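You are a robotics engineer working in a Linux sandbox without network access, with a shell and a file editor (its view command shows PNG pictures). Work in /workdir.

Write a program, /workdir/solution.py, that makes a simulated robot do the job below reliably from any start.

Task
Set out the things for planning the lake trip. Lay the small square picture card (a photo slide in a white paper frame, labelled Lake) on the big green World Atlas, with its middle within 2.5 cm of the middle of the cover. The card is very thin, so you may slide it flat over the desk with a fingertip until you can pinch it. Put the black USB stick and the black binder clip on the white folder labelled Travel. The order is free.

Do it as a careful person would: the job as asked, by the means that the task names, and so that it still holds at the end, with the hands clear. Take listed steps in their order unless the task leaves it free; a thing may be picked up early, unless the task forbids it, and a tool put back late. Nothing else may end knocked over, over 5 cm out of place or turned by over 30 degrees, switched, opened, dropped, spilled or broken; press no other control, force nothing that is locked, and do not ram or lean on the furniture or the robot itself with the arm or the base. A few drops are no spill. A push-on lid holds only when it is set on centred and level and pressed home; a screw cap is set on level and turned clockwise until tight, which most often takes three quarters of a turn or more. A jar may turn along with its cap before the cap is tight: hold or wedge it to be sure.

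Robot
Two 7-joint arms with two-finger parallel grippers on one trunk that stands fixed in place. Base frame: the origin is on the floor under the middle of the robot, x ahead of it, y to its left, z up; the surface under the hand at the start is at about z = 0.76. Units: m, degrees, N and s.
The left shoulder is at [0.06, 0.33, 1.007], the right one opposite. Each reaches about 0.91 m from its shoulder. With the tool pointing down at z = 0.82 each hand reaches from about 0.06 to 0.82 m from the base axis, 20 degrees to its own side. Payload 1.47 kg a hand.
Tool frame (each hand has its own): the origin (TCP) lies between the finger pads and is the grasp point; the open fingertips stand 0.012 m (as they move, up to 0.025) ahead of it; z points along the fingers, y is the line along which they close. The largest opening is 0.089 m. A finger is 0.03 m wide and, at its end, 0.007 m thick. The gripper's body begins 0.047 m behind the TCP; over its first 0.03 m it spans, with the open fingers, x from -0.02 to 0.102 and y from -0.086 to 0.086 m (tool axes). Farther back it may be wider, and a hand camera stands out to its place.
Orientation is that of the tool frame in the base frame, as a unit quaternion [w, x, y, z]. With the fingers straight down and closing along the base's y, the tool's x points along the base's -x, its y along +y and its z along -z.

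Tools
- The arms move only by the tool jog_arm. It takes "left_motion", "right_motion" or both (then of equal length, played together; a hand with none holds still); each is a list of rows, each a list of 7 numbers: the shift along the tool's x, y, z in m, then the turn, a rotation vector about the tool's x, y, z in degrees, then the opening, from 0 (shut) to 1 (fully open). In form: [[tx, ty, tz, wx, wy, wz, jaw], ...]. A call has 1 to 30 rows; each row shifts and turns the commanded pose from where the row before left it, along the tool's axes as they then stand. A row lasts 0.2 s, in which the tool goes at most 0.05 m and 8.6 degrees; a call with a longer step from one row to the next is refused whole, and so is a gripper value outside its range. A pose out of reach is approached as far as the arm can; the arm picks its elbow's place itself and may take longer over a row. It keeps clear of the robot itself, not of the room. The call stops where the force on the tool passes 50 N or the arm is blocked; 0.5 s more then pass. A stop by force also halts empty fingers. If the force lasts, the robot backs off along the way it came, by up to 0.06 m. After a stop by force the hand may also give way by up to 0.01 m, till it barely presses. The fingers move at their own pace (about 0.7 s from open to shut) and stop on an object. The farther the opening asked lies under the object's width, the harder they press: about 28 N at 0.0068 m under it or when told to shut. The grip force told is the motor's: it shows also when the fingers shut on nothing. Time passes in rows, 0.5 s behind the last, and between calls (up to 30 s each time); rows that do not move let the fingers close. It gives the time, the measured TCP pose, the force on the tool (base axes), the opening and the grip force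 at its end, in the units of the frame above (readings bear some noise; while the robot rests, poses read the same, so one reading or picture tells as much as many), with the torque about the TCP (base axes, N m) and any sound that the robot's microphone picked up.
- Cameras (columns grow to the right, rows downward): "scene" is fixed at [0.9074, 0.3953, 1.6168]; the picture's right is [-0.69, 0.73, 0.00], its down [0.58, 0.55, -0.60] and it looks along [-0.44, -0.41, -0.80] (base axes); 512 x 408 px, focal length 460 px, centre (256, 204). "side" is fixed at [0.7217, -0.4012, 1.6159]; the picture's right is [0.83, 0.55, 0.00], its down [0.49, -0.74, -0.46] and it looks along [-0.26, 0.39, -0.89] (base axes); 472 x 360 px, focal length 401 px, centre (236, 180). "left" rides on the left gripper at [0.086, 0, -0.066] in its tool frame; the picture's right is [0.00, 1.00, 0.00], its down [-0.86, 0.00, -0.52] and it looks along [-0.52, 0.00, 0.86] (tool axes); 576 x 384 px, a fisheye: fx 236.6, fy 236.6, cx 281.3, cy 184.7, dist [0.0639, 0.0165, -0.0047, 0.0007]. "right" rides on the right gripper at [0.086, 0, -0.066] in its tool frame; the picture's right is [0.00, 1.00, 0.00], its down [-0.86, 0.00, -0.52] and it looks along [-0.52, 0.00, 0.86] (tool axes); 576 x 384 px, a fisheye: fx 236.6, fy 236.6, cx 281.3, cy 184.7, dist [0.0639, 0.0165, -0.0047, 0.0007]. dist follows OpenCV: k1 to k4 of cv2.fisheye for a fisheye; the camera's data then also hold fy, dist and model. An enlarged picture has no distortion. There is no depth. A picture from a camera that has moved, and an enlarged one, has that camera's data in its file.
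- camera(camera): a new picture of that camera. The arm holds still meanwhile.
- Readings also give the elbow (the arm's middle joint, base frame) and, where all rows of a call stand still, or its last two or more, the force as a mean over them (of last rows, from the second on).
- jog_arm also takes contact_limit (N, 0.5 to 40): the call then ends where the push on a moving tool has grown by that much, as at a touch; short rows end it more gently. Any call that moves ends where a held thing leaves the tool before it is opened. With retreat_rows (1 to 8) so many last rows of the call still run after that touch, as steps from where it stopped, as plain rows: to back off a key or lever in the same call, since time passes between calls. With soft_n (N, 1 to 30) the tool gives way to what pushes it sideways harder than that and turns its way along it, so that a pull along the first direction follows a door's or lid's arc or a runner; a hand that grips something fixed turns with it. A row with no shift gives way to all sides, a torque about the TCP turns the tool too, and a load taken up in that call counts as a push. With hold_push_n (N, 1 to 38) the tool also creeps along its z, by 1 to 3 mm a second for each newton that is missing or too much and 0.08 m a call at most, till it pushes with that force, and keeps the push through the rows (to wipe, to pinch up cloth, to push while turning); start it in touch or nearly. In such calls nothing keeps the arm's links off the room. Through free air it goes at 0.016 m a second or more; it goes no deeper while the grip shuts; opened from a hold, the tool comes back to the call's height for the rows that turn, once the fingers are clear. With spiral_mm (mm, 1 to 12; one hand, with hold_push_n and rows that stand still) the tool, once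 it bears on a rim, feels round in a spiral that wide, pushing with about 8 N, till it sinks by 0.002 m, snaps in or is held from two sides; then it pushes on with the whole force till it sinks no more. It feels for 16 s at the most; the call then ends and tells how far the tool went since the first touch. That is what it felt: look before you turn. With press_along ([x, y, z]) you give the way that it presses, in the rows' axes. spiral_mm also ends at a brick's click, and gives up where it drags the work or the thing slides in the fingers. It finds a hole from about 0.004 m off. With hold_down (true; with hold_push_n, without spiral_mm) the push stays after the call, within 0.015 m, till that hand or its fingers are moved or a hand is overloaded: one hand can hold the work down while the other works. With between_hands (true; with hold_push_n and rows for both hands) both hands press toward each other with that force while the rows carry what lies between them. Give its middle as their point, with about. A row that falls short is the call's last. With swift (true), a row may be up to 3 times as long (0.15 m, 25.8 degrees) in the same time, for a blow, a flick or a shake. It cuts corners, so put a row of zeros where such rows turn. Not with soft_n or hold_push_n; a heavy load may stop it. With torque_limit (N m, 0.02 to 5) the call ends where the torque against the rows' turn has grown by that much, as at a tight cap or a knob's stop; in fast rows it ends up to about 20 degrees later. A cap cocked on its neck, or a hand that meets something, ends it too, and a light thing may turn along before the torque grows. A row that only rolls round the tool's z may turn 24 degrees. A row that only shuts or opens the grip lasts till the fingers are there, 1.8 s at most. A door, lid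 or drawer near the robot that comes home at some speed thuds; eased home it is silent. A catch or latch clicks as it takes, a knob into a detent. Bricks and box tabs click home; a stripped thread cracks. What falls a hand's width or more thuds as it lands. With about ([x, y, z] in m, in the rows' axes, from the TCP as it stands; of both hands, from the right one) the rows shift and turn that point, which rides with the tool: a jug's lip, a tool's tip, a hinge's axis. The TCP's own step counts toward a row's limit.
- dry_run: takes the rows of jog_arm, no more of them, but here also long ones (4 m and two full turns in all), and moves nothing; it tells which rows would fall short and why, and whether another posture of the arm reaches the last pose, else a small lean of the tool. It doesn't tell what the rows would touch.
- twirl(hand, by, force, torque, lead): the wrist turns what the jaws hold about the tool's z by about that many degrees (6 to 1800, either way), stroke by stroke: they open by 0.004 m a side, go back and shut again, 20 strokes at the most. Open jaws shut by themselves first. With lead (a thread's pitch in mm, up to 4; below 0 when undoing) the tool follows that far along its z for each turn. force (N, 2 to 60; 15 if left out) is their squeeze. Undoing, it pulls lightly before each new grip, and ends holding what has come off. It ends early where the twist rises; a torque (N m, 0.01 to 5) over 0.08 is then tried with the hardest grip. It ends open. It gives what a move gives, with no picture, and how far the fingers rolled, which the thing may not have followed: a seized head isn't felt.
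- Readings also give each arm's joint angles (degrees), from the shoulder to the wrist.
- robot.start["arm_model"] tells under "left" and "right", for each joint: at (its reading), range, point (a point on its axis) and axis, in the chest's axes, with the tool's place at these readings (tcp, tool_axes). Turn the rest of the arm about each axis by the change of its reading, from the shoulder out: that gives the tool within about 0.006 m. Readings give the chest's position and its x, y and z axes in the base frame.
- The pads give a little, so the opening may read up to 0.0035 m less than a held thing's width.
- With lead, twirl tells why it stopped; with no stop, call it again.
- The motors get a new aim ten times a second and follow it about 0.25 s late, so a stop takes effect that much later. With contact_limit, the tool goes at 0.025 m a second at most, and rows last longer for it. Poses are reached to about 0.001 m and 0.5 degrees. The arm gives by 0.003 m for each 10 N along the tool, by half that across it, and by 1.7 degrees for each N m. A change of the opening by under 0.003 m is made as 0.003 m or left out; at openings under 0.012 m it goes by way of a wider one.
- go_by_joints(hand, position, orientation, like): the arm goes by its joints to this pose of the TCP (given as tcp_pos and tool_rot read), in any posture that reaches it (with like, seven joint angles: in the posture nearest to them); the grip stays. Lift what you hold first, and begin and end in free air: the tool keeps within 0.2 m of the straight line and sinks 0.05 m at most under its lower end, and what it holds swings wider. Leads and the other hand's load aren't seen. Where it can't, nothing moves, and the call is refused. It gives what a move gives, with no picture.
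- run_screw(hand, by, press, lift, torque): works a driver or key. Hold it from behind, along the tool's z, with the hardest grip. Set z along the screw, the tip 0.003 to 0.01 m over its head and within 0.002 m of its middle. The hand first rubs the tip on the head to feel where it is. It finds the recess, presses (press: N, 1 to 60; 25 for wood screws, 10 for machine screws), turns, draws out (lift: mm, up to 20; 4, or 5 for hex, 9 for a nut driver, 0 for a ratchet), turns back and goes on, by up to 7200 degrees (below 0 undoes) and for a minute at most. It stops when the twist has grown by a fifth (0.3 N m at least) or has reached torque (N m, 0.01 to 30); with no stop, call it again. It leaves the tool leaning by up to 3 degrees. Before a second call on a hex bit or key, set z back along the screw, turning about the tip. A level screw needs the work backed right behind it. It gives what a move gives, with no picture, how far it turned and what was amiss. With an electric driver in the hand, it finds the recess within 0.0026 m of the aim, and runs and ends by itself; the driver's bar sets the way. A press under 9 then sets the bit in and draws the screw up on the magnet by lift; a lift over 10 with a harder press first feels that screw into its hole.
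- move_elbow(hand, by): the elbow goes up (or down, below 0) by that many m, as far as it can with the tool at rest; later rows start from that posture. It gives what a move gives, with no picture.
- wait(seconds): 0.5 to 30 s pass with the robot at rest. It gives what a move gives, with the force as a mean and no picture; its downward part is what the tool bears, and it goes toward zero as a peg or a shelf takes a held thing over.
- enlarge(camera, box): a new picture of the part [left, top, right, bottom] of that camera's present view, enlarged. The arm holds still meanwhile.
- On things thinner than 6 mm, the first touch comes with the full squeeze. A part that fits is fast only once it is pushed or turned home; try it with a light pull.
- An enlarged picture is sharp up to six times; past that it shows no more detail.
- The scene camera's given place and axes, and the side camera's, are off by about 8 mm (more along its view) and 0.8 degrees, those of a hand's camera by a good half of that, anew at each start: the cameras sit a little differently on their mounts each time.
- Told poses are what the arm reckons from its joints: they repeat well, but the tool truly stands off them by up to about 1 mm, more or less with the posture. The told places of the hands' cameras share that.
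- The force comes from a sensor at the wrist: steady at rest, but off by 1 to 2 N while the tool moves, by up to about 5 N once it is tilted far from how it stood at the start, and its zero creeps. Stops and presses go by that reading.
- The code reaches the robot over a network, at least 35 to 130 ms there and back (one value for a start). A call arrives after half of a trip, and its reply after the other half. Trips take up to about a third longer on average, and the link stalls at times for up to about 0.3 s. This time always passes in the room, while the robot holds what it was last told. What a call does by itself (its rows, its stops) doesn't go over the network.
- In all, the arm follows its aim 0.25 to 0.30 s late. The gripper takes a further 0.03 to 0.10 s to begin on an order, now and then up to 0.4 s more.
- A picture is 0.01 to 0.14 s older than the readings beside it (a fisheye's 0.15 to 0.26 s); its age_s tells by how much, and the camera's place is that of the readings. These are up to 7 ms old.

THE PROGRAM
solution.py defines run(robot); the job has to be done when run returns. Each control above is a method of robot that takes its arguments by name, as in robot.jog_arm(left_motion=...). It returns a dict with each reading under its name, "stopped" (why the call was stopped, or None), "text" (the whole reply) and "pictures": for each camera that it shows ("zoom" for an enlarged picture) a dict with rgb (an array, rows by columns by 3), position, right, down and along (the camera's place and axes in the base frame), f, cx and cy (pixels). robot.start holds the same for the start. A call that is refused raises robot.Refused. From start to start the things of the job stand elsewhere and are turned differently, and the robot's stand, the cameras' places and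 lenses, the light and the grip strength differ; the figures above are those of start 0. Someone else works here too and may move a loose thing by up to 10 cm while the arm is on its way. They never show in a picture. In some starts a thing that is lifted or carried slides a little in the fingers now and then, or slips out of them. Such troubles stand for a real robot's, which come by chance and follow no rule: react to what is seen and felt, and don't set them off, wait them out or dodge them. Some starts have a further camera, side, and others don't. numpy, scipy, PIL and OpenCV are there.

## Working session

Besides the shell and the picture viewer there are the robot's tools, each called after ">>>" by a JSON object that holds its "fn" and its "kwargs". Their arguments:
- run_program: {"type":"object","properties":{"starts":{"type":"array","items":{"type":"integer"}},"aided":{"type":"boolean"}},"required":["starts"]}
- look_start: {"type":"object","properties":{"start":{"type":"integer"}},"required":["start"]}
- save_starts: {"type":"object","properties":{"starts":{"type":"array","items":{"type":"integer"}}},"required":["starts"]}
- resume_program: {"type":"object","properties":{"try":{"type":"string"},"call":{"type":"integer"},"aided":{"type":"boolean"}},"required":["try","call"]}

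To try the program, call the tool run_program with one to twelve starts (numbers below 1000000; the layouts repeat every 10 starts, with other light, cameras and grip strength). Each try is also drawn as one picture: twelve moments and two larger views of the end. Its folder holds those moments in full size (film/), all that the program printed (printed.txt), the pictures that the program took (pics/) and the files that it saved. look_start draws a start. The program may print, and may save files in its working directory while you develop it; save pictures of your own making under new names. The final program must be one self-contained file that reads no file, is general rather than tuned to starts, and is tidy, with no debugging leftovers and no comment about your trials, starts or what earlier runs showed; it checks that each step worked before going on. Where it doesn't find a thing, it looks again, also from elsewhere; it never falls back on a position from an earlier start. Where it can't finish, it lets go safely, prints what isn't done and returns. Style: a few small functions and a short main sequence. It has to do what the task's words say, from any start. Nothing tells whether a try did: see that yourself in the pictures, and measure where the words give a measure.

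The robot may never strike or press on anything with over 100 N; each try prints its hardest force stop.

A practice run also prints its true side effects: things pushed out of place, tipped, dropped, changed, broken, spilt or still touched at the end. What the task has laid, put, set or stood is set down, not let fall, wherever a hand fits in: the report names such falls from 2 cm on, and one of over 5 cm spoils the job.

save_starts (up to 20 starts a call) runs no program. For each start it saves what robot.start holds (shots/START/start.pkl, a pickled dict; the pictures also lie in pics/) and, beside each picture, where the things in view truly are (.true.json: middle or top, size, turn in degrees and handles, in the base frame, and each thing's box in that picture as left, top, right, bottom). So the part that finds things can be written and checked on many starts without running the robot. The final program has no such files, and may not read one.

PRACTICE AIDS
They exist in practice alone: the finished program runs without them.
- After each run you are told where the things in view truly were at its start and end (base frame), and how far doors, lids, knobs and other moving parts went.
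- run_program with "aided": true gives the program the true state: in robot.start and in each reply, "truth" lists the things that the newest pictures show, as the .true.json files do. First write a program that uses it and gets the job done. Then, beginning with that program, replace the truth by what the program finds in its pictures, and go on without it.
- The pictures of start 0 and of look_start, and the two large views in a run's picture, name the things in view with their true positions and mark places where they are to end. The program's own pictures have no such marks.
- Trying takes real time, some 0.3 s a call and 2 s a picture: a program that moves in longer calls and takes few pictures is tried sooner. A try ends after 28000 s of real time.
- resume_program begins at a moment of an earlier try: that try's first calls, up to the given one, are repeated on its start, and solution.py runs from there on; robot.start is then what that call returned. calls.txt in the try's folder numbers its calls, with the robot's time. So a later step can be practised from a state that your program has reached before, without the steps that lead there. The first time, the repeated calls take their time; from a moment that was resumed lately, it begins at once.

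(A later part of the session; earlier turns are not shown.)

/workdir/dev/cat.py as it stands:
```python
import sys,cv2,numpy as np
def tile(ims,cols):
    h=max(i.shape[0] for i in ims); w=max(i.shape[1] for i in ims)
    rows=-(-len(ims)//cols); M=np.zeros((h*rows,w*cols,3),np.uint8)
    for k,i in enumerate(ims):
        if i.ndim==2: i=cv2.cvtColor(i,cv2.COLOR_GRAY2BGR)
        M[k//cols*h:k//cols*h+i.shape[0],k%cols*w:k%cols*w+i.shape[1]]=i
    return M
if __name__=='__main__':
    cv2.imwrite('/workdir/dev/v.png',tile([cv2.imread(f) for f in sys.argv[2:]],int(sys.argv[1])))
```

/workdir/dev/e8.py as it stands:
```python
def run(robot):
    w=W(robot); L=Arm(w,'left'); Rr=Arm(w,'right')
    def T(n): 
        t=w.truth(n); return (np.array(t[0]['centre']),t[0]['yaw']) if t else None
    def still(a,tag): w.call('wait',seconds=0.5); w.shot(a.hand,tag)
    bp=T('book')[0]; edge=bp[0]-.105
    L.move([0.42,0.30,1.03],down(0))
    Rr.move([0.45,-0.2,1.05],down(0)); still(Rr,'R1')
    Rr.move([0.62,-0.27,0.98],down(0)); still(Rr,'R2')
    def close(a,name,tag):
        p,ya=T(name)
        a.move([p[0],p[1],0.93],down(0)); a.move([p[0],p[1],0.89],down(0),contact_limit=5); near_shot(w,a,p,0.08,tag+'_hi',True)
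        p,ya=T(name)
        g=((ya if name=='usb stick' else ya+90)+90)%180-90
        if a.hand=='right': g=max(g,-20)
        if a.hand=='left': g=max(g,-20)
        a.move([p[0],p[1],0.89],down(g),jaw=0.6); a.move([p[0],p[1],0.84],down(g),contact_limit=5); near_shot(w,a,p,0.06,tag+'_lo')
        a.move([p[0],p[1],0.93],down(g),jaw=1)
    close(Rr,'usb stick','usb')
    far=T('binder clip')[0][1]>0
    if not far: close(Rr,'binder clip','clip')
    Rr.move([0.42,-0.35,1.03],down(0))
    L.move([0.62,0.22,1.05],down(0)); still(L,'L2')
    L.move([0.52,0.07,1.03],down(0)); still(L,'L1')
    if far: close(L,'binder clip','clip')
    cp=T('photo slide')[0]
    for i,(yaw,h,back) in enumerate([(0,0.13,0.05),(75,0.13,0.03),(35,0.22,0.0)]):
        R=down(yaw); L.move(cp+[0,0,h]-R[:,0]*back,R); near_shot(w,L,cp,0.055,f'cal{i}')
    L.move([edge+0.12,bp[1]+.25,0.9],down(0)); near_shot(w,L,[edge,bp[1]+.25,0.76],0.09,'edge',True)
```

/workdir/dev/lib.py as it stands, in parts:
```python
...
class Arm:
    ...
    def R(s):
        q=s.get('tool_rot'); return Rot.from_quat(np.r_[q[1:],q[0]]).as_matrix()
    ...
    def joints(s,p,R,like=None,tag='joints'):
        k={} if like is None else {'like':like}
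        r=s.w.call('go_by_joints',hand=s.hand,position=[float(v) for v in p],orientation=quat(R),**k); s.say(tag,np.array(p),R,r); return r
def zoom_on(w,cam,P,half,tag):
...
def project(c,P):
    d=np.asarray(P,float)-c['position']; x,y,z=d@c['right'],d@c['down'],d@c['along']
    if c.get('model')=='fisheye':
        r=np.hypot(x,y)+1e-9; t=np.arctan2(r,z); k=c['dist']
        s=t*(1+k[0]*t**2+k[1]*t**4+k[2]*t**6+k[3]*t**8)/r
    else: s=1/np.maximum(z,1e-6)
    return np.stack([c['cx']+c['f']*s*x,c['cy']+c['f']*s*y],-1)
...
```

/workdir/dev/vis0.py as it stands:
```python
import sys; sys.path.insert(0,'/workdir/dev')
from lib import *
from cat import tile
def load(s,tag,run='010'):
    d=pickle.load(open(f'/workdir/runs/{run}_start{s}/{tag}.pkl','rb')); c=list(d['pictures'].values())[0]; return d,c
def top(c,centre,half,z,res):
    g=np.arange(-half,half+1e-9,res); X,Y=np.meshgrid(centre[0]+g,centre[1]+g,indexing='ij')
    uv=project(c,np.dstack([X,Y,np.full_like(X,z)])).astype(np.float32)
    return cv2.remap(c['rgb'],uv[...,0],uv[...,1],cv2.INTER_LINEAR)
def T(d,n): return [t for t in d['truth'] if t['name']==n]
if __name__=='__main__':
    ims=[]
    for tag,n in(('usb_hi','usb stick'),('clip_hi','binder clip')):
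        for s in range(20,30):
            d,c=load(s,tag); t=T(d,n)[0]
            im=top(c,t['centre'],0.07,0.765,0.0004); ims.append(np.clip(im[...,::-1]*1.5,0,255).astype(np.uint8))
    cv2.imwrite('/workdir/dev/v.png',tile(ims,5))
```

View /workdir/dev/v.png

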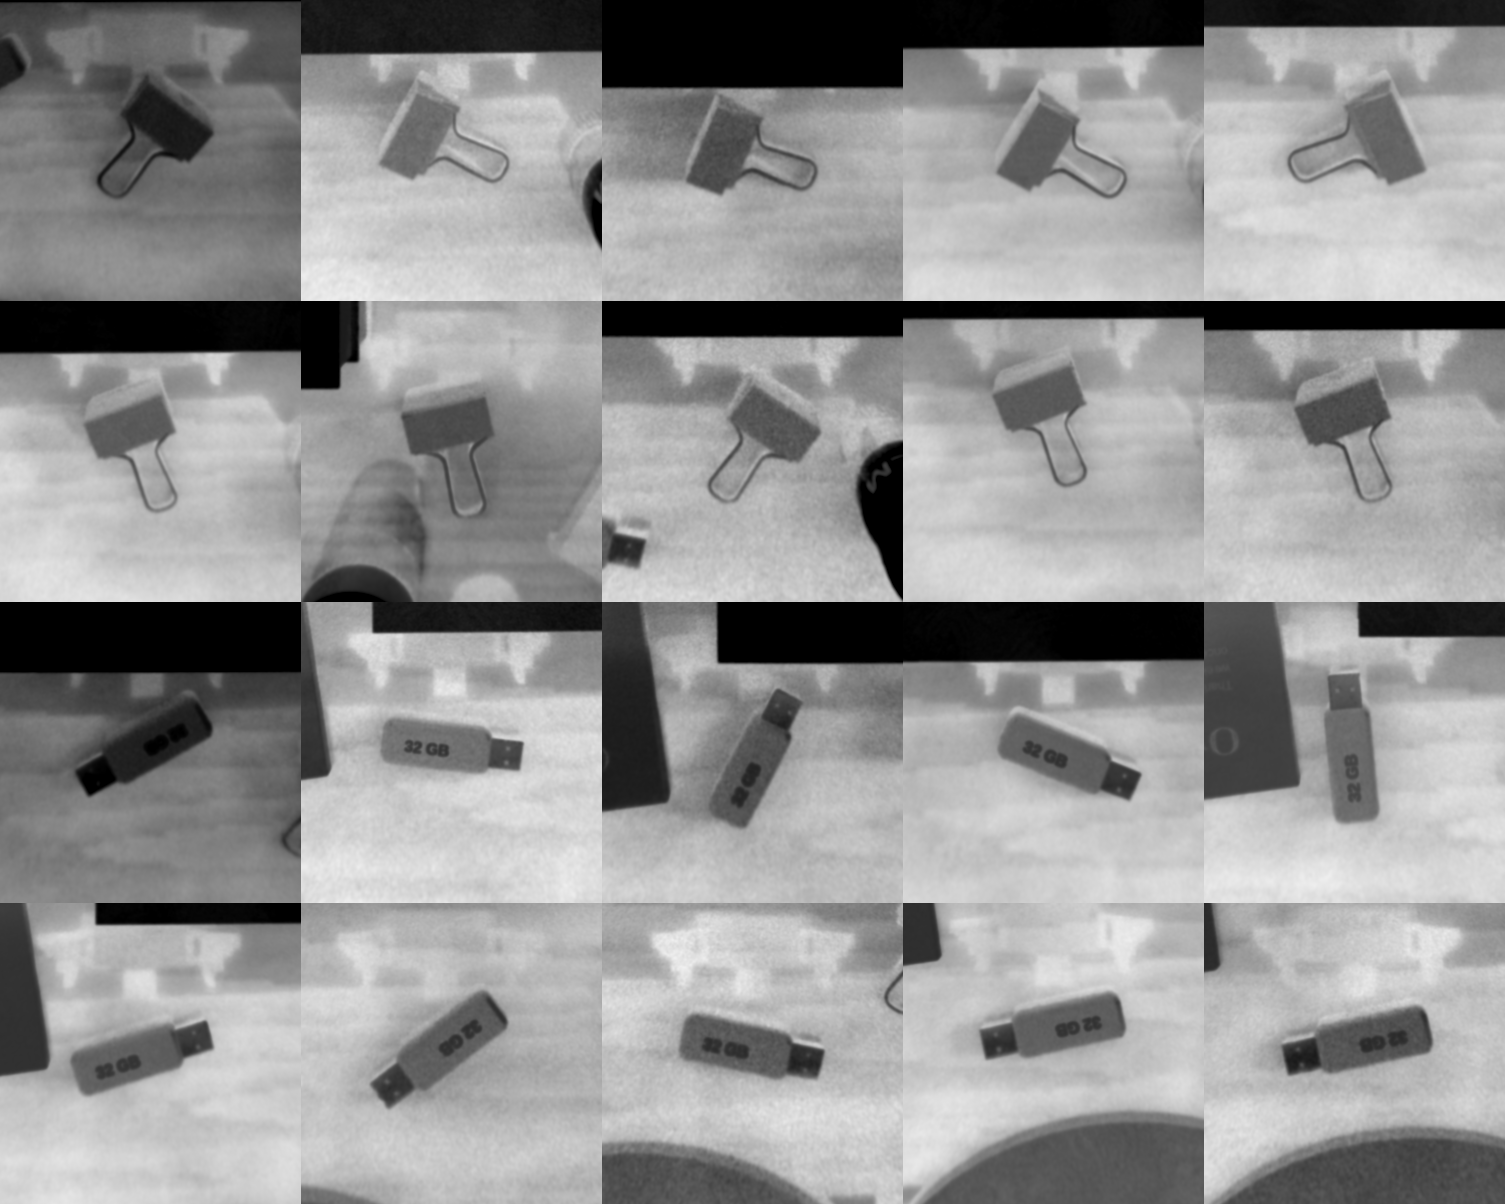

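```bash
cd /workdir/dev; cat > t4.py <<'E'
from vis0 import *
def patch(c,t,z,half=0.035,res=0.0001):
    g=np.arange(-half,half,res); A,B=np.meshgrid(g,g,indexing='ij'); a=np.radians(t['yaw'])
    X=t['centre'][0]+A*np.cos(a)-B*np.sin(a); Y=t['centre'][1]+A*np.sin(a)+B*np.cos(a)
    uv=project(c,np.dstack([X,Y,np.full_like(X,z)])).astype(np.float32)
    im=np.clip(cv2.remap(c['rgb'],uv[...,0],uv[...,1],cv2.INTER_LINEAR)[...,::-1]*1.5,0,255).astype(np.uint8).copy()
    for k in range(50,700,100):
        im[k,::4]=(0,255,255); im[::4,k]=(0,255,255)
    return im
ims=[]
for s,tag,n,z in((26,'clip_lo','binder clip',.777),(26,'clip_lo','binder clip',.763),(24,'usb_lo','usb stick',.768),(23,'cal0','photo slide',.761)):
    d,c=load(s,tag); ims.append(patch(c,T(d,n)[0],z))
cv2.imwrite('v.png',tile(ims,2))
E
python t4.py
```

```text
(no output)
```

View /workdir/dev/v.png

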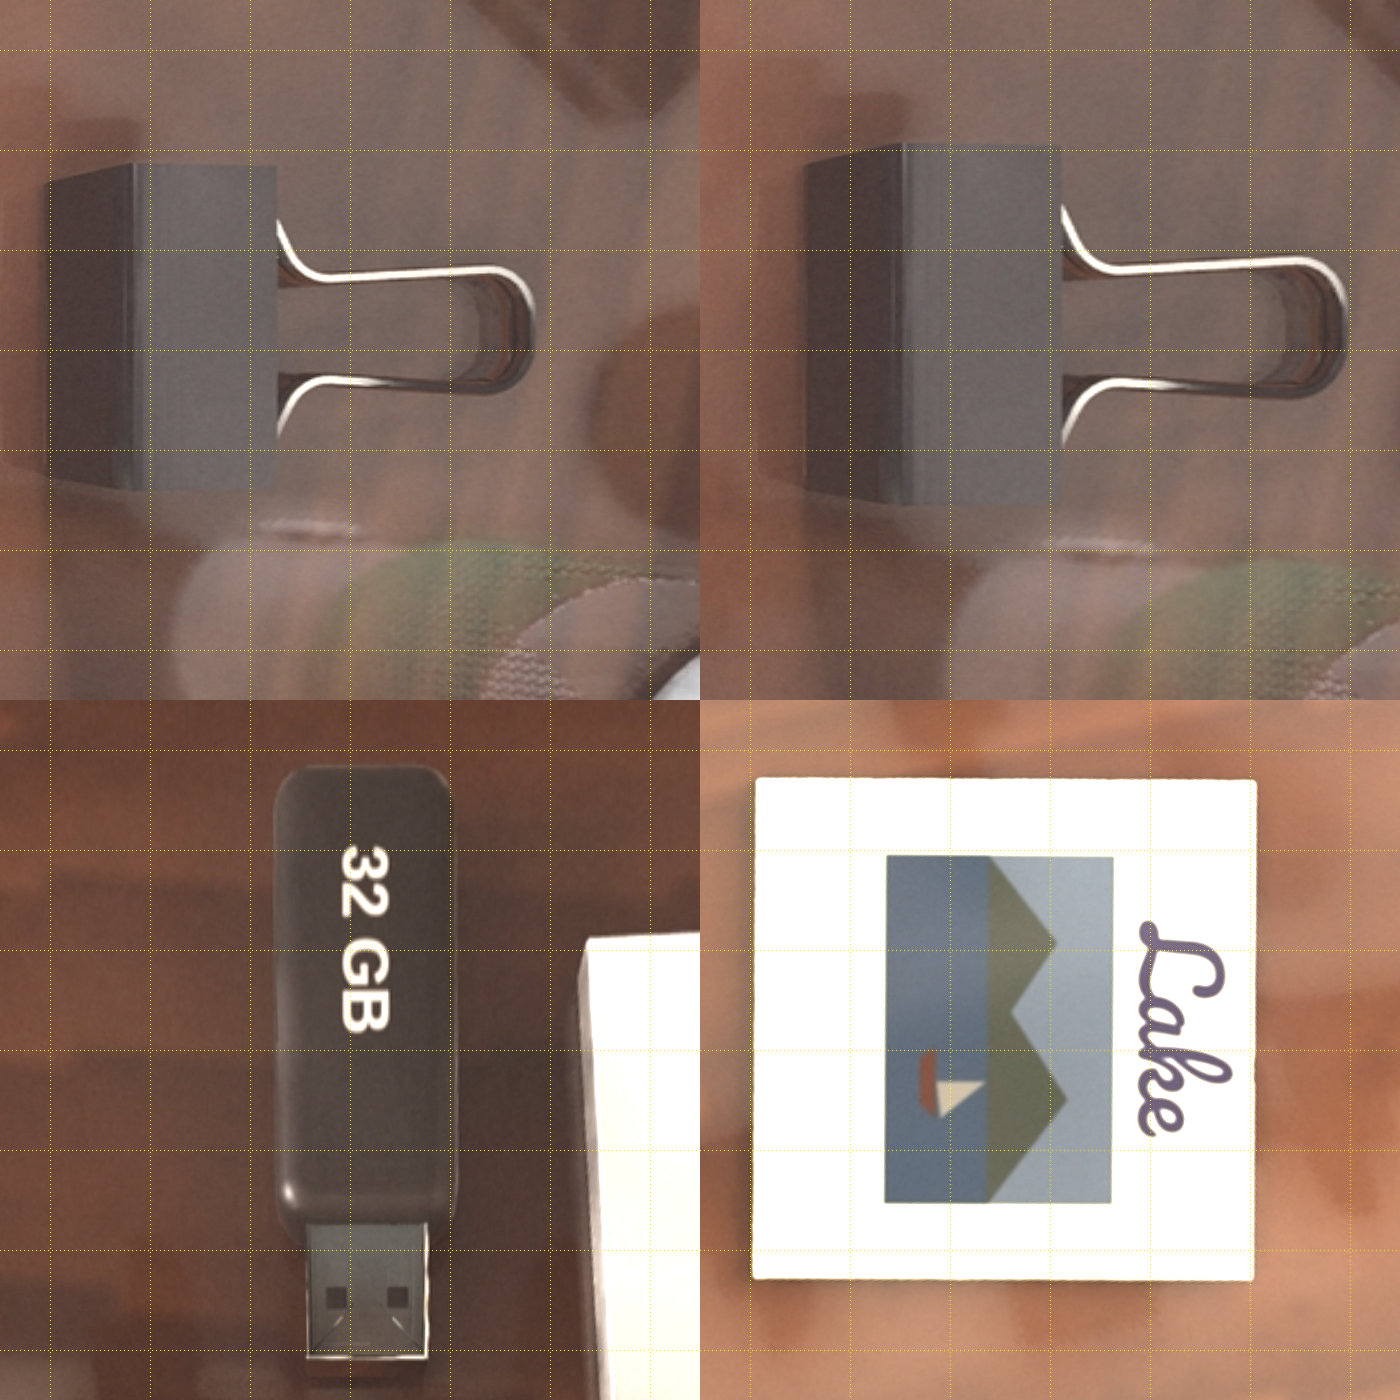

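```bash
cd /workdir/dev; python - <<'E'
from vis0 import *
ims=[]
for s,t in [(21,'clip_hi'),(23,'clip_hi'),(24,'clip_hi'),(24,'clip_lo'),(20,'clip_lo'),(27,'clip_lo')]:
    d,c=load(s,t); u,v=project(c,T(d,'binder clip')[0]['centre']).astype(int); h=110 if 'hi' in t else 150
    im=c['rgb'][max(v-h,0):v+h,max(u-h,0):u+h,::-1].astype(float); im=(im-np.percentile(im,0.1))*3
    ims.append(cv2.resize(np.clip(im,0,255).astype(np.uint8),(560,560),interpolation=cv2.INTER_CUBIC))
cv2.imwrite('v.png',tile(ims,3))
E
```

```text
(no output)
```

View /workdir/dev/v.png

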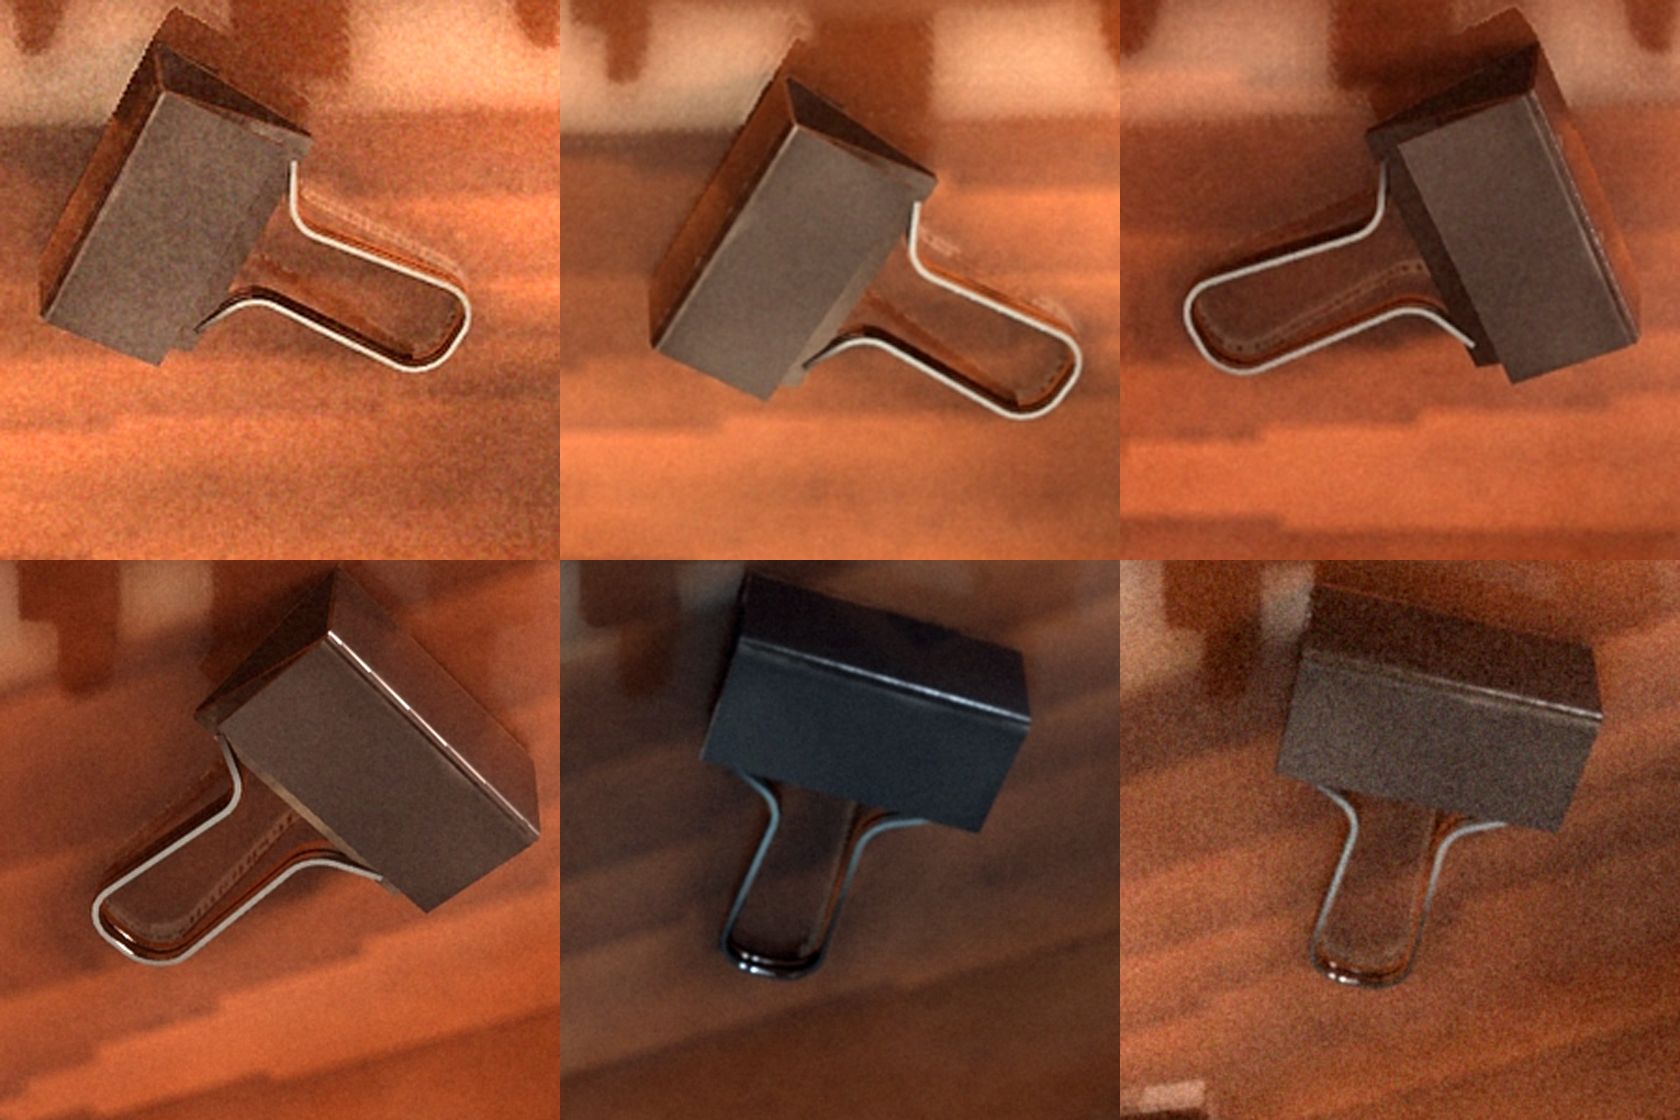

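```bash
cd /workdir/dev; cat > m1.py <<'E'
from vis0 import *
import time
def top_view(pic,centre,half,z,res):
    g=np.arange(-round(half/res),round(half/res)+1)*res
    X,Y=np.meshgrid(centre[0]+g,centre[1]+g,indexing='ij')
    uv=project(pic,np.dstack([X,Y,np.full_like(X,z)])).astype(np.float32)
    return cv2.remap(pic['cue'],uv[...,0],uv[...,1],cv2.INTER_LINEAR,borderMode=cv2.BORDER_REPLICATE)
def edges(img,res,blur):
    gx,gy=np.gradient(cv2.GaussianBlur(img,(0,0),blur/res),res*1000)
    k=1/(np.hypot(gx,gy)+0.012)
    return (gx*k).astype(np.float32),(gy*k).astype(np.float32)
def outline(pts,step=2.,closed=True):
    "counter-clockwise polygon in mm -> rows x,y,z,nx,ny (inward normal)"
    pts=np.array(pts,float); out=[]
    for a,b in zip(pts,np.roll(pts,-1,0)[:len(pts)-(not closed)]):
        d=b-a; L=np.hypot(*d[:2]); n=max(1,round(L/step))
        out+=[[*(a+d*(i+.5)/n)/1000,-d[1]/L,d[0]/L] for i in range(n)]
    return np.array(out)
def wire(pts,w=0.9,step=3.):
    o=outline(pts,step,False); a=o.copy(); b=o.copy()
    a[:,:2]-=o[:,3:]*w/1000; b[:,:2]+=o[:,3:]*w/1000; b[:,3:]*=-1
    return np.r_[a,b]
def clip_shape(xb=-7.5,xm=7.5,zb=16,zm=12,zw=9,xe=34,w0=5.2,w1=5.8,hw=16,xn=13.5):
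    return np.r_[outline([(xb,-hw,zb),(xm,-hw,zm),(xm,hw,zm),(xb,hw,zb)]),
                 wire([(xn,-w0,zw),(xe-4,-w1,zw),(xe,-2.5,zw),(xe,2.5,zw),(xe-4,w1,zw),(xn,w0,zw)])]
def usb_shape(z=6,zp=7,a=-22,b=22,e=35.5,w=9,wp=6):
    return outline([(a,-w+2,z),(a+2,-w,z),(b-2,-w,z),(b,-wp,z),(e,-wp,zp),(e,wp,zp),(b,wp,z),(b-2,w,z),(a+2,w,z),(a,w-2,z)],2.5)
def match(pic,shape,centre,floor,half,res,yaws,blur):
    m=int(np.hypot(*shape[:,:2].T).max()/res)+2; n=2*round(half/res)+1
    hs=np.round(shape[:,2]/0.002)*0.002
    F={h:edges(top_view(pic,centre,(n//2+m)*res,floor+h,res),res,blur) for h in set(hs)}
    best=np.full((n,n),-1,np.float32); arg=np.zeros((n,n))
    for yaw in yaws:
        a=np.radians(yaw); R=np.array([[np.cos(a),-np.sin(a)],[np.sin(a),np.cos(a)]])
        tot=np.zeros((n,n),np.float32)
        for (i,j),(nx,ny),h in zip(np.round(shape[:,:2]@R.T/res).astype(int)+m,shape[:,3:]@R.T,hs):
            for g,k in zip(F[h],(nx,ny)): cv2.scaleAdd(g[i:i+n,j:j+n],k,tot,tot)
        arg[tot>best]=yaw; best=np.maximum(best,tot)
    return best/len(shape),arg
def peak(best,arg,centre,res):
    i,j=np.unravel_index(best.argmax(),best.shape); n=len(best)//2
    return best[i,j],np.array(centre[:2])+np.array([i-n,j-n])*res,arg[i,j]
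def cue(pic,kind='desk'):
    im=np.log(cv2.GaussianBlur(pic['rgb'].astype(np.float32),(0,0),0.8)+4)
    pic['cue']={'desk':im[...,1]-im[...,0],'atlas':im[...,0]-im[...,1],'dark':-0.3*im[...,1],'light':0.3*im[...,1]}[kind]
    return pic
def truth_pose(t):
    a=np.radians(t['yaw']); c=np.array(t['centre'][:2])
    if t['name']=='binder clip': return c-0.0165*np.array([-np.sin(a),np.cos(a)]),t['yaw']+90
    return c-0.007*np.array([np.cos(a),np.sin(a)]),t['yaw']
if __name__=='__main__':
  for tag,n,sh in(('clip_hi','binder clip',clip_shape()),('usb_hi','usb stick',usb_shape())):
    for s in range(20,30):
        d,c=load(s,tag); t=T(d,n)[0]; cue(c); p,y=truth_pose(t); t0=time.time()
        b,a=match(c,sh,p,0.76,0.06,0.0007,range(0,360,4),0.0008); sc,q,yy=peak(b,a,p,0.0007)
        i,j=np.unravel_index(b.argmax(),b.shape); b2=b.copy(); b2[max(0,i-40):i+40,max(0,j-40):j+40]=0
        print(s,tag,round(sc,2),'second',round(b2.max(),2),(q-p)*1000,(yy-y+180)%360-180,round(time.time()-t0,2))
E
python m1.py
```

```text
20 clip_hi 0.57 second 0.24 [-0.7 -4.2] 2.0 0.2
21 clip_hi 0.61 second 0.28 [-0.7  0.7] 3.0 0.2
22 clip_hi 0.58 second 0.26 [3.5 2.8] 1.0 0.19
23 clip_hi 0.6 second 0.27 [4.9 7.7] 2.0 0.17
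24 clip_hi 0.54 second 0.26 [-0.7 -2.1] -2.0 0.13
25 clip_hi 0.65 second 0.28 [ 2.8 -2.1] 0.0 0.14
26 clip_hi 0.55 second 0.29 [3.5 2.8] -1.0 0.13
27 clip_hi 0.6 second 0.34 [ 0.7 -0.7] -2.0 0.19
28 clip_hi 0.59 second 0.3 [-7.7  0. ] 0.0 0.17
29 clip_hi 0.56 second 0.29 [-1.4  2.1] 0.0 0.14
20 usb_hi 0.78 second 0.44 [-0.7 -2.8] 1.0 0.09
21 usb_hi 0.8 second 0.45 [-1.4  0.7] 2.0 0.09
22 usb_hi 0.8 second 0.47 [2.1 2.1] -1.0 0.09
23 usb_hi 0.83 second 0.45 [3.5 6.3] 1.0 0.1
24 usb_hi 0.77 second 0.47 [-2.1 -2.1] -1.0 0.13
25 usb_hi 0.83 second 0.46 [ 1.4 -2.8] 1.0 0.12
26 usb_hi 0.81 second 0.38 [-0.7 -4.9] 1.0 0.09
27 usb_hi 0.83 second 0.48 [-1.4  0. ] -2.0 0.09
28 usb_hi 0.85 second 0.44 [-9.8 -0.7] 2.0 0.09
29 usb_hi 0.82 second 0.51 [-3.5  1.4] 2.0 0.09
```

```bash
cd /workdir/dev; cat > m2.py <<'E'
from m1 import *
from scipy.optimize import minimize
from scipy.ndimage import map_coordinates
def prep(name,tags,mk):
    out=[]
    for tag in tags:
      for s in range(20,30):
        d,c=load(s,tag); t=T(d,name)[0]; cue(c); p,y=truth_pose(t)
        b,a=match(c,mk(),p,0.76,0.015,0.0005,np.arange(y-6,y+7,1.5),0.0008); sc,q,yy=peak(b,a,p,0.0005)
        gx,gy=edges(top_view(c,p,0.07,0.768,0.0003),0.0003,0.0007)
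        out.append(dict(cam=c['position'],p=p,g=(gx,gy),pose=np.r_[(q-p)*1000,yy]))
    return out
def score(o,sh,pose):
    a=np.radians(pose[2]); R=np.array([[np.cos(a),-np.sin(a)],[np.sin(a),np.cos(a)]])
    P=sh[:,:2]@R.T+o['p']+pose[:2]/1000; N=sh[:,3:]@R.T; c=o['cam']
    P=c[:2]+(P-c[:2])*((c[2]-0.768)/(c[2]-0.76-sh[:,2]))[:,None]
    ij=((P-o['p'])/0.0003+round(0.07/0.0003)).T
    return np.mean(map_coordinates(o['g'][0],ij,order=1)*N[:,0]+map_coordinates(o['g'][1],ij,order=1)*N[:,1])
def fit(O,mk,P):
    for it in range(5):
        sh=mk(**P)
        for o in O: o['pose']=minimize(lambda x:-score(o,sh,x),o['pose'],method='Nelder-Mead',options=dict(initial_simplex=o['pose']+np.r_[np.zeros((1,3)),np.eye(3)*.5],xatol=.03,fatol=1e-3)).x
        ks=list(P); x0=np.array([P[k] for k in ks],float)
        r=minimize(lambda x:-np.mean([score(o,s_,o['pose']) for s_ in [mk(**dict(zip(ks,x)))] for o in O]),x0,method='Powell',options=dict(xtol=.05,ftol=1e-3),bounds=[(v-3,v+3) for v in x0])
        P=dict(zip(ks,np.round(r.x,1).tolist())); print(round(-r.fun,3),P)
    print(np.round([score(o,mk(**P),o['pose']) for o in O],2))
fit(prep('binder clip',['clip_hi','clip_lo'],clip_shape),clip_shape,dict(xb=-7.5,xm=7.5,zm=12,zw=9,xe=34,w0=5.2,w1=5.8,hw=16,xn=13.5))
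fit(prep('usb stick',['usb_hi','usb_lo'],usb_shape),usb_shape,dict(zp=7,a=-22,b=22,e=35.5,w=9,wp=6))
E
time python m2.py
```

```text
0.627 {'xb': -8.7, 'xm': 8.4, 'zm': 12.5, 'zw': 8.7, 'xe': 34.1, 'w0': 5.1, 'w1': 6.3, 'hw': 16.1, 'xn': 15.5}
0.659 {'xb': -8.8, 'xm': 8.5, 'zm': 12.5, 'zw': 8.7, 'xe': 34.1, 'w0': 5.1, 'w1': 6.3, 'hw': 16.0, 'xn': 15.5}
0.659 {'xb': -8.8, 'xm': 8.5, 'zm': 12.5, 'zw': 8.7, 'xe': 34.1, 'w0': 5.1, 'w1': 6.3, 'hw': 16.0, 'xn': 15.4}
0.659 {'xb': -8.8, 'xm': 8.5, 'zm': 12.5, 'zw': 8.7, 'xe': 34.1, 'w0': 5.1, 'w1': 6.3, 'hw': 16.0, 'xn': 15.4}
0.659 {'xb': -8.8, 'xm': 8.5, 'zm': 12.5, 'zw': 8.7, 'xe': 34.1, 'w0': 5.1, 'w1': 6.3, 'hw': 16.0, 'xn': 15.4}
[0.63 0.64 0.63 0.7  0.62 0.72 0.67 0.71 0.67 0.72 0.64 0.61 0.61 0.66 0.63 0.65 0.56 0.66 0.7  0.73]
0.839 {'zp': 6.9, 'a': -22.1, 'b': 22.7, 'e': 35.5, 'w': 9.2, 'wp': 6.0}
0.839 {'zp': 6.8, 'a': -22.1, 'b': 22.7, 'e': 35.5, 'w': 9.2, 'wp': 6.0}
0.839 {'zp': 6.8, 'a': -22.1, 'b': 22.7, 'e': 35.5, 'w': 9.2, 'wp': 6.0}
0.839 {'zp': 6.8, 'a': -22.1, 'b': 22.7, 'e': 35.5, 'w': 9.2, 'wp': 6.0}
0.839 {'zp': 6.8, 'a': -22.1, 'b': 22.7, 'e': 35.5, 'w': 9.2, 'wp': 6.0}
[0.79 0.83 0.82 0.85 0.82 0.85 0.82 0.86 0.87 0.85 0.81 0.82 0.82 0.85 0.79 0.85 0.81 0.87 0.87 0.83]
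real	0m6.906s
user	0m6.637s
sys	0m0.435s
```

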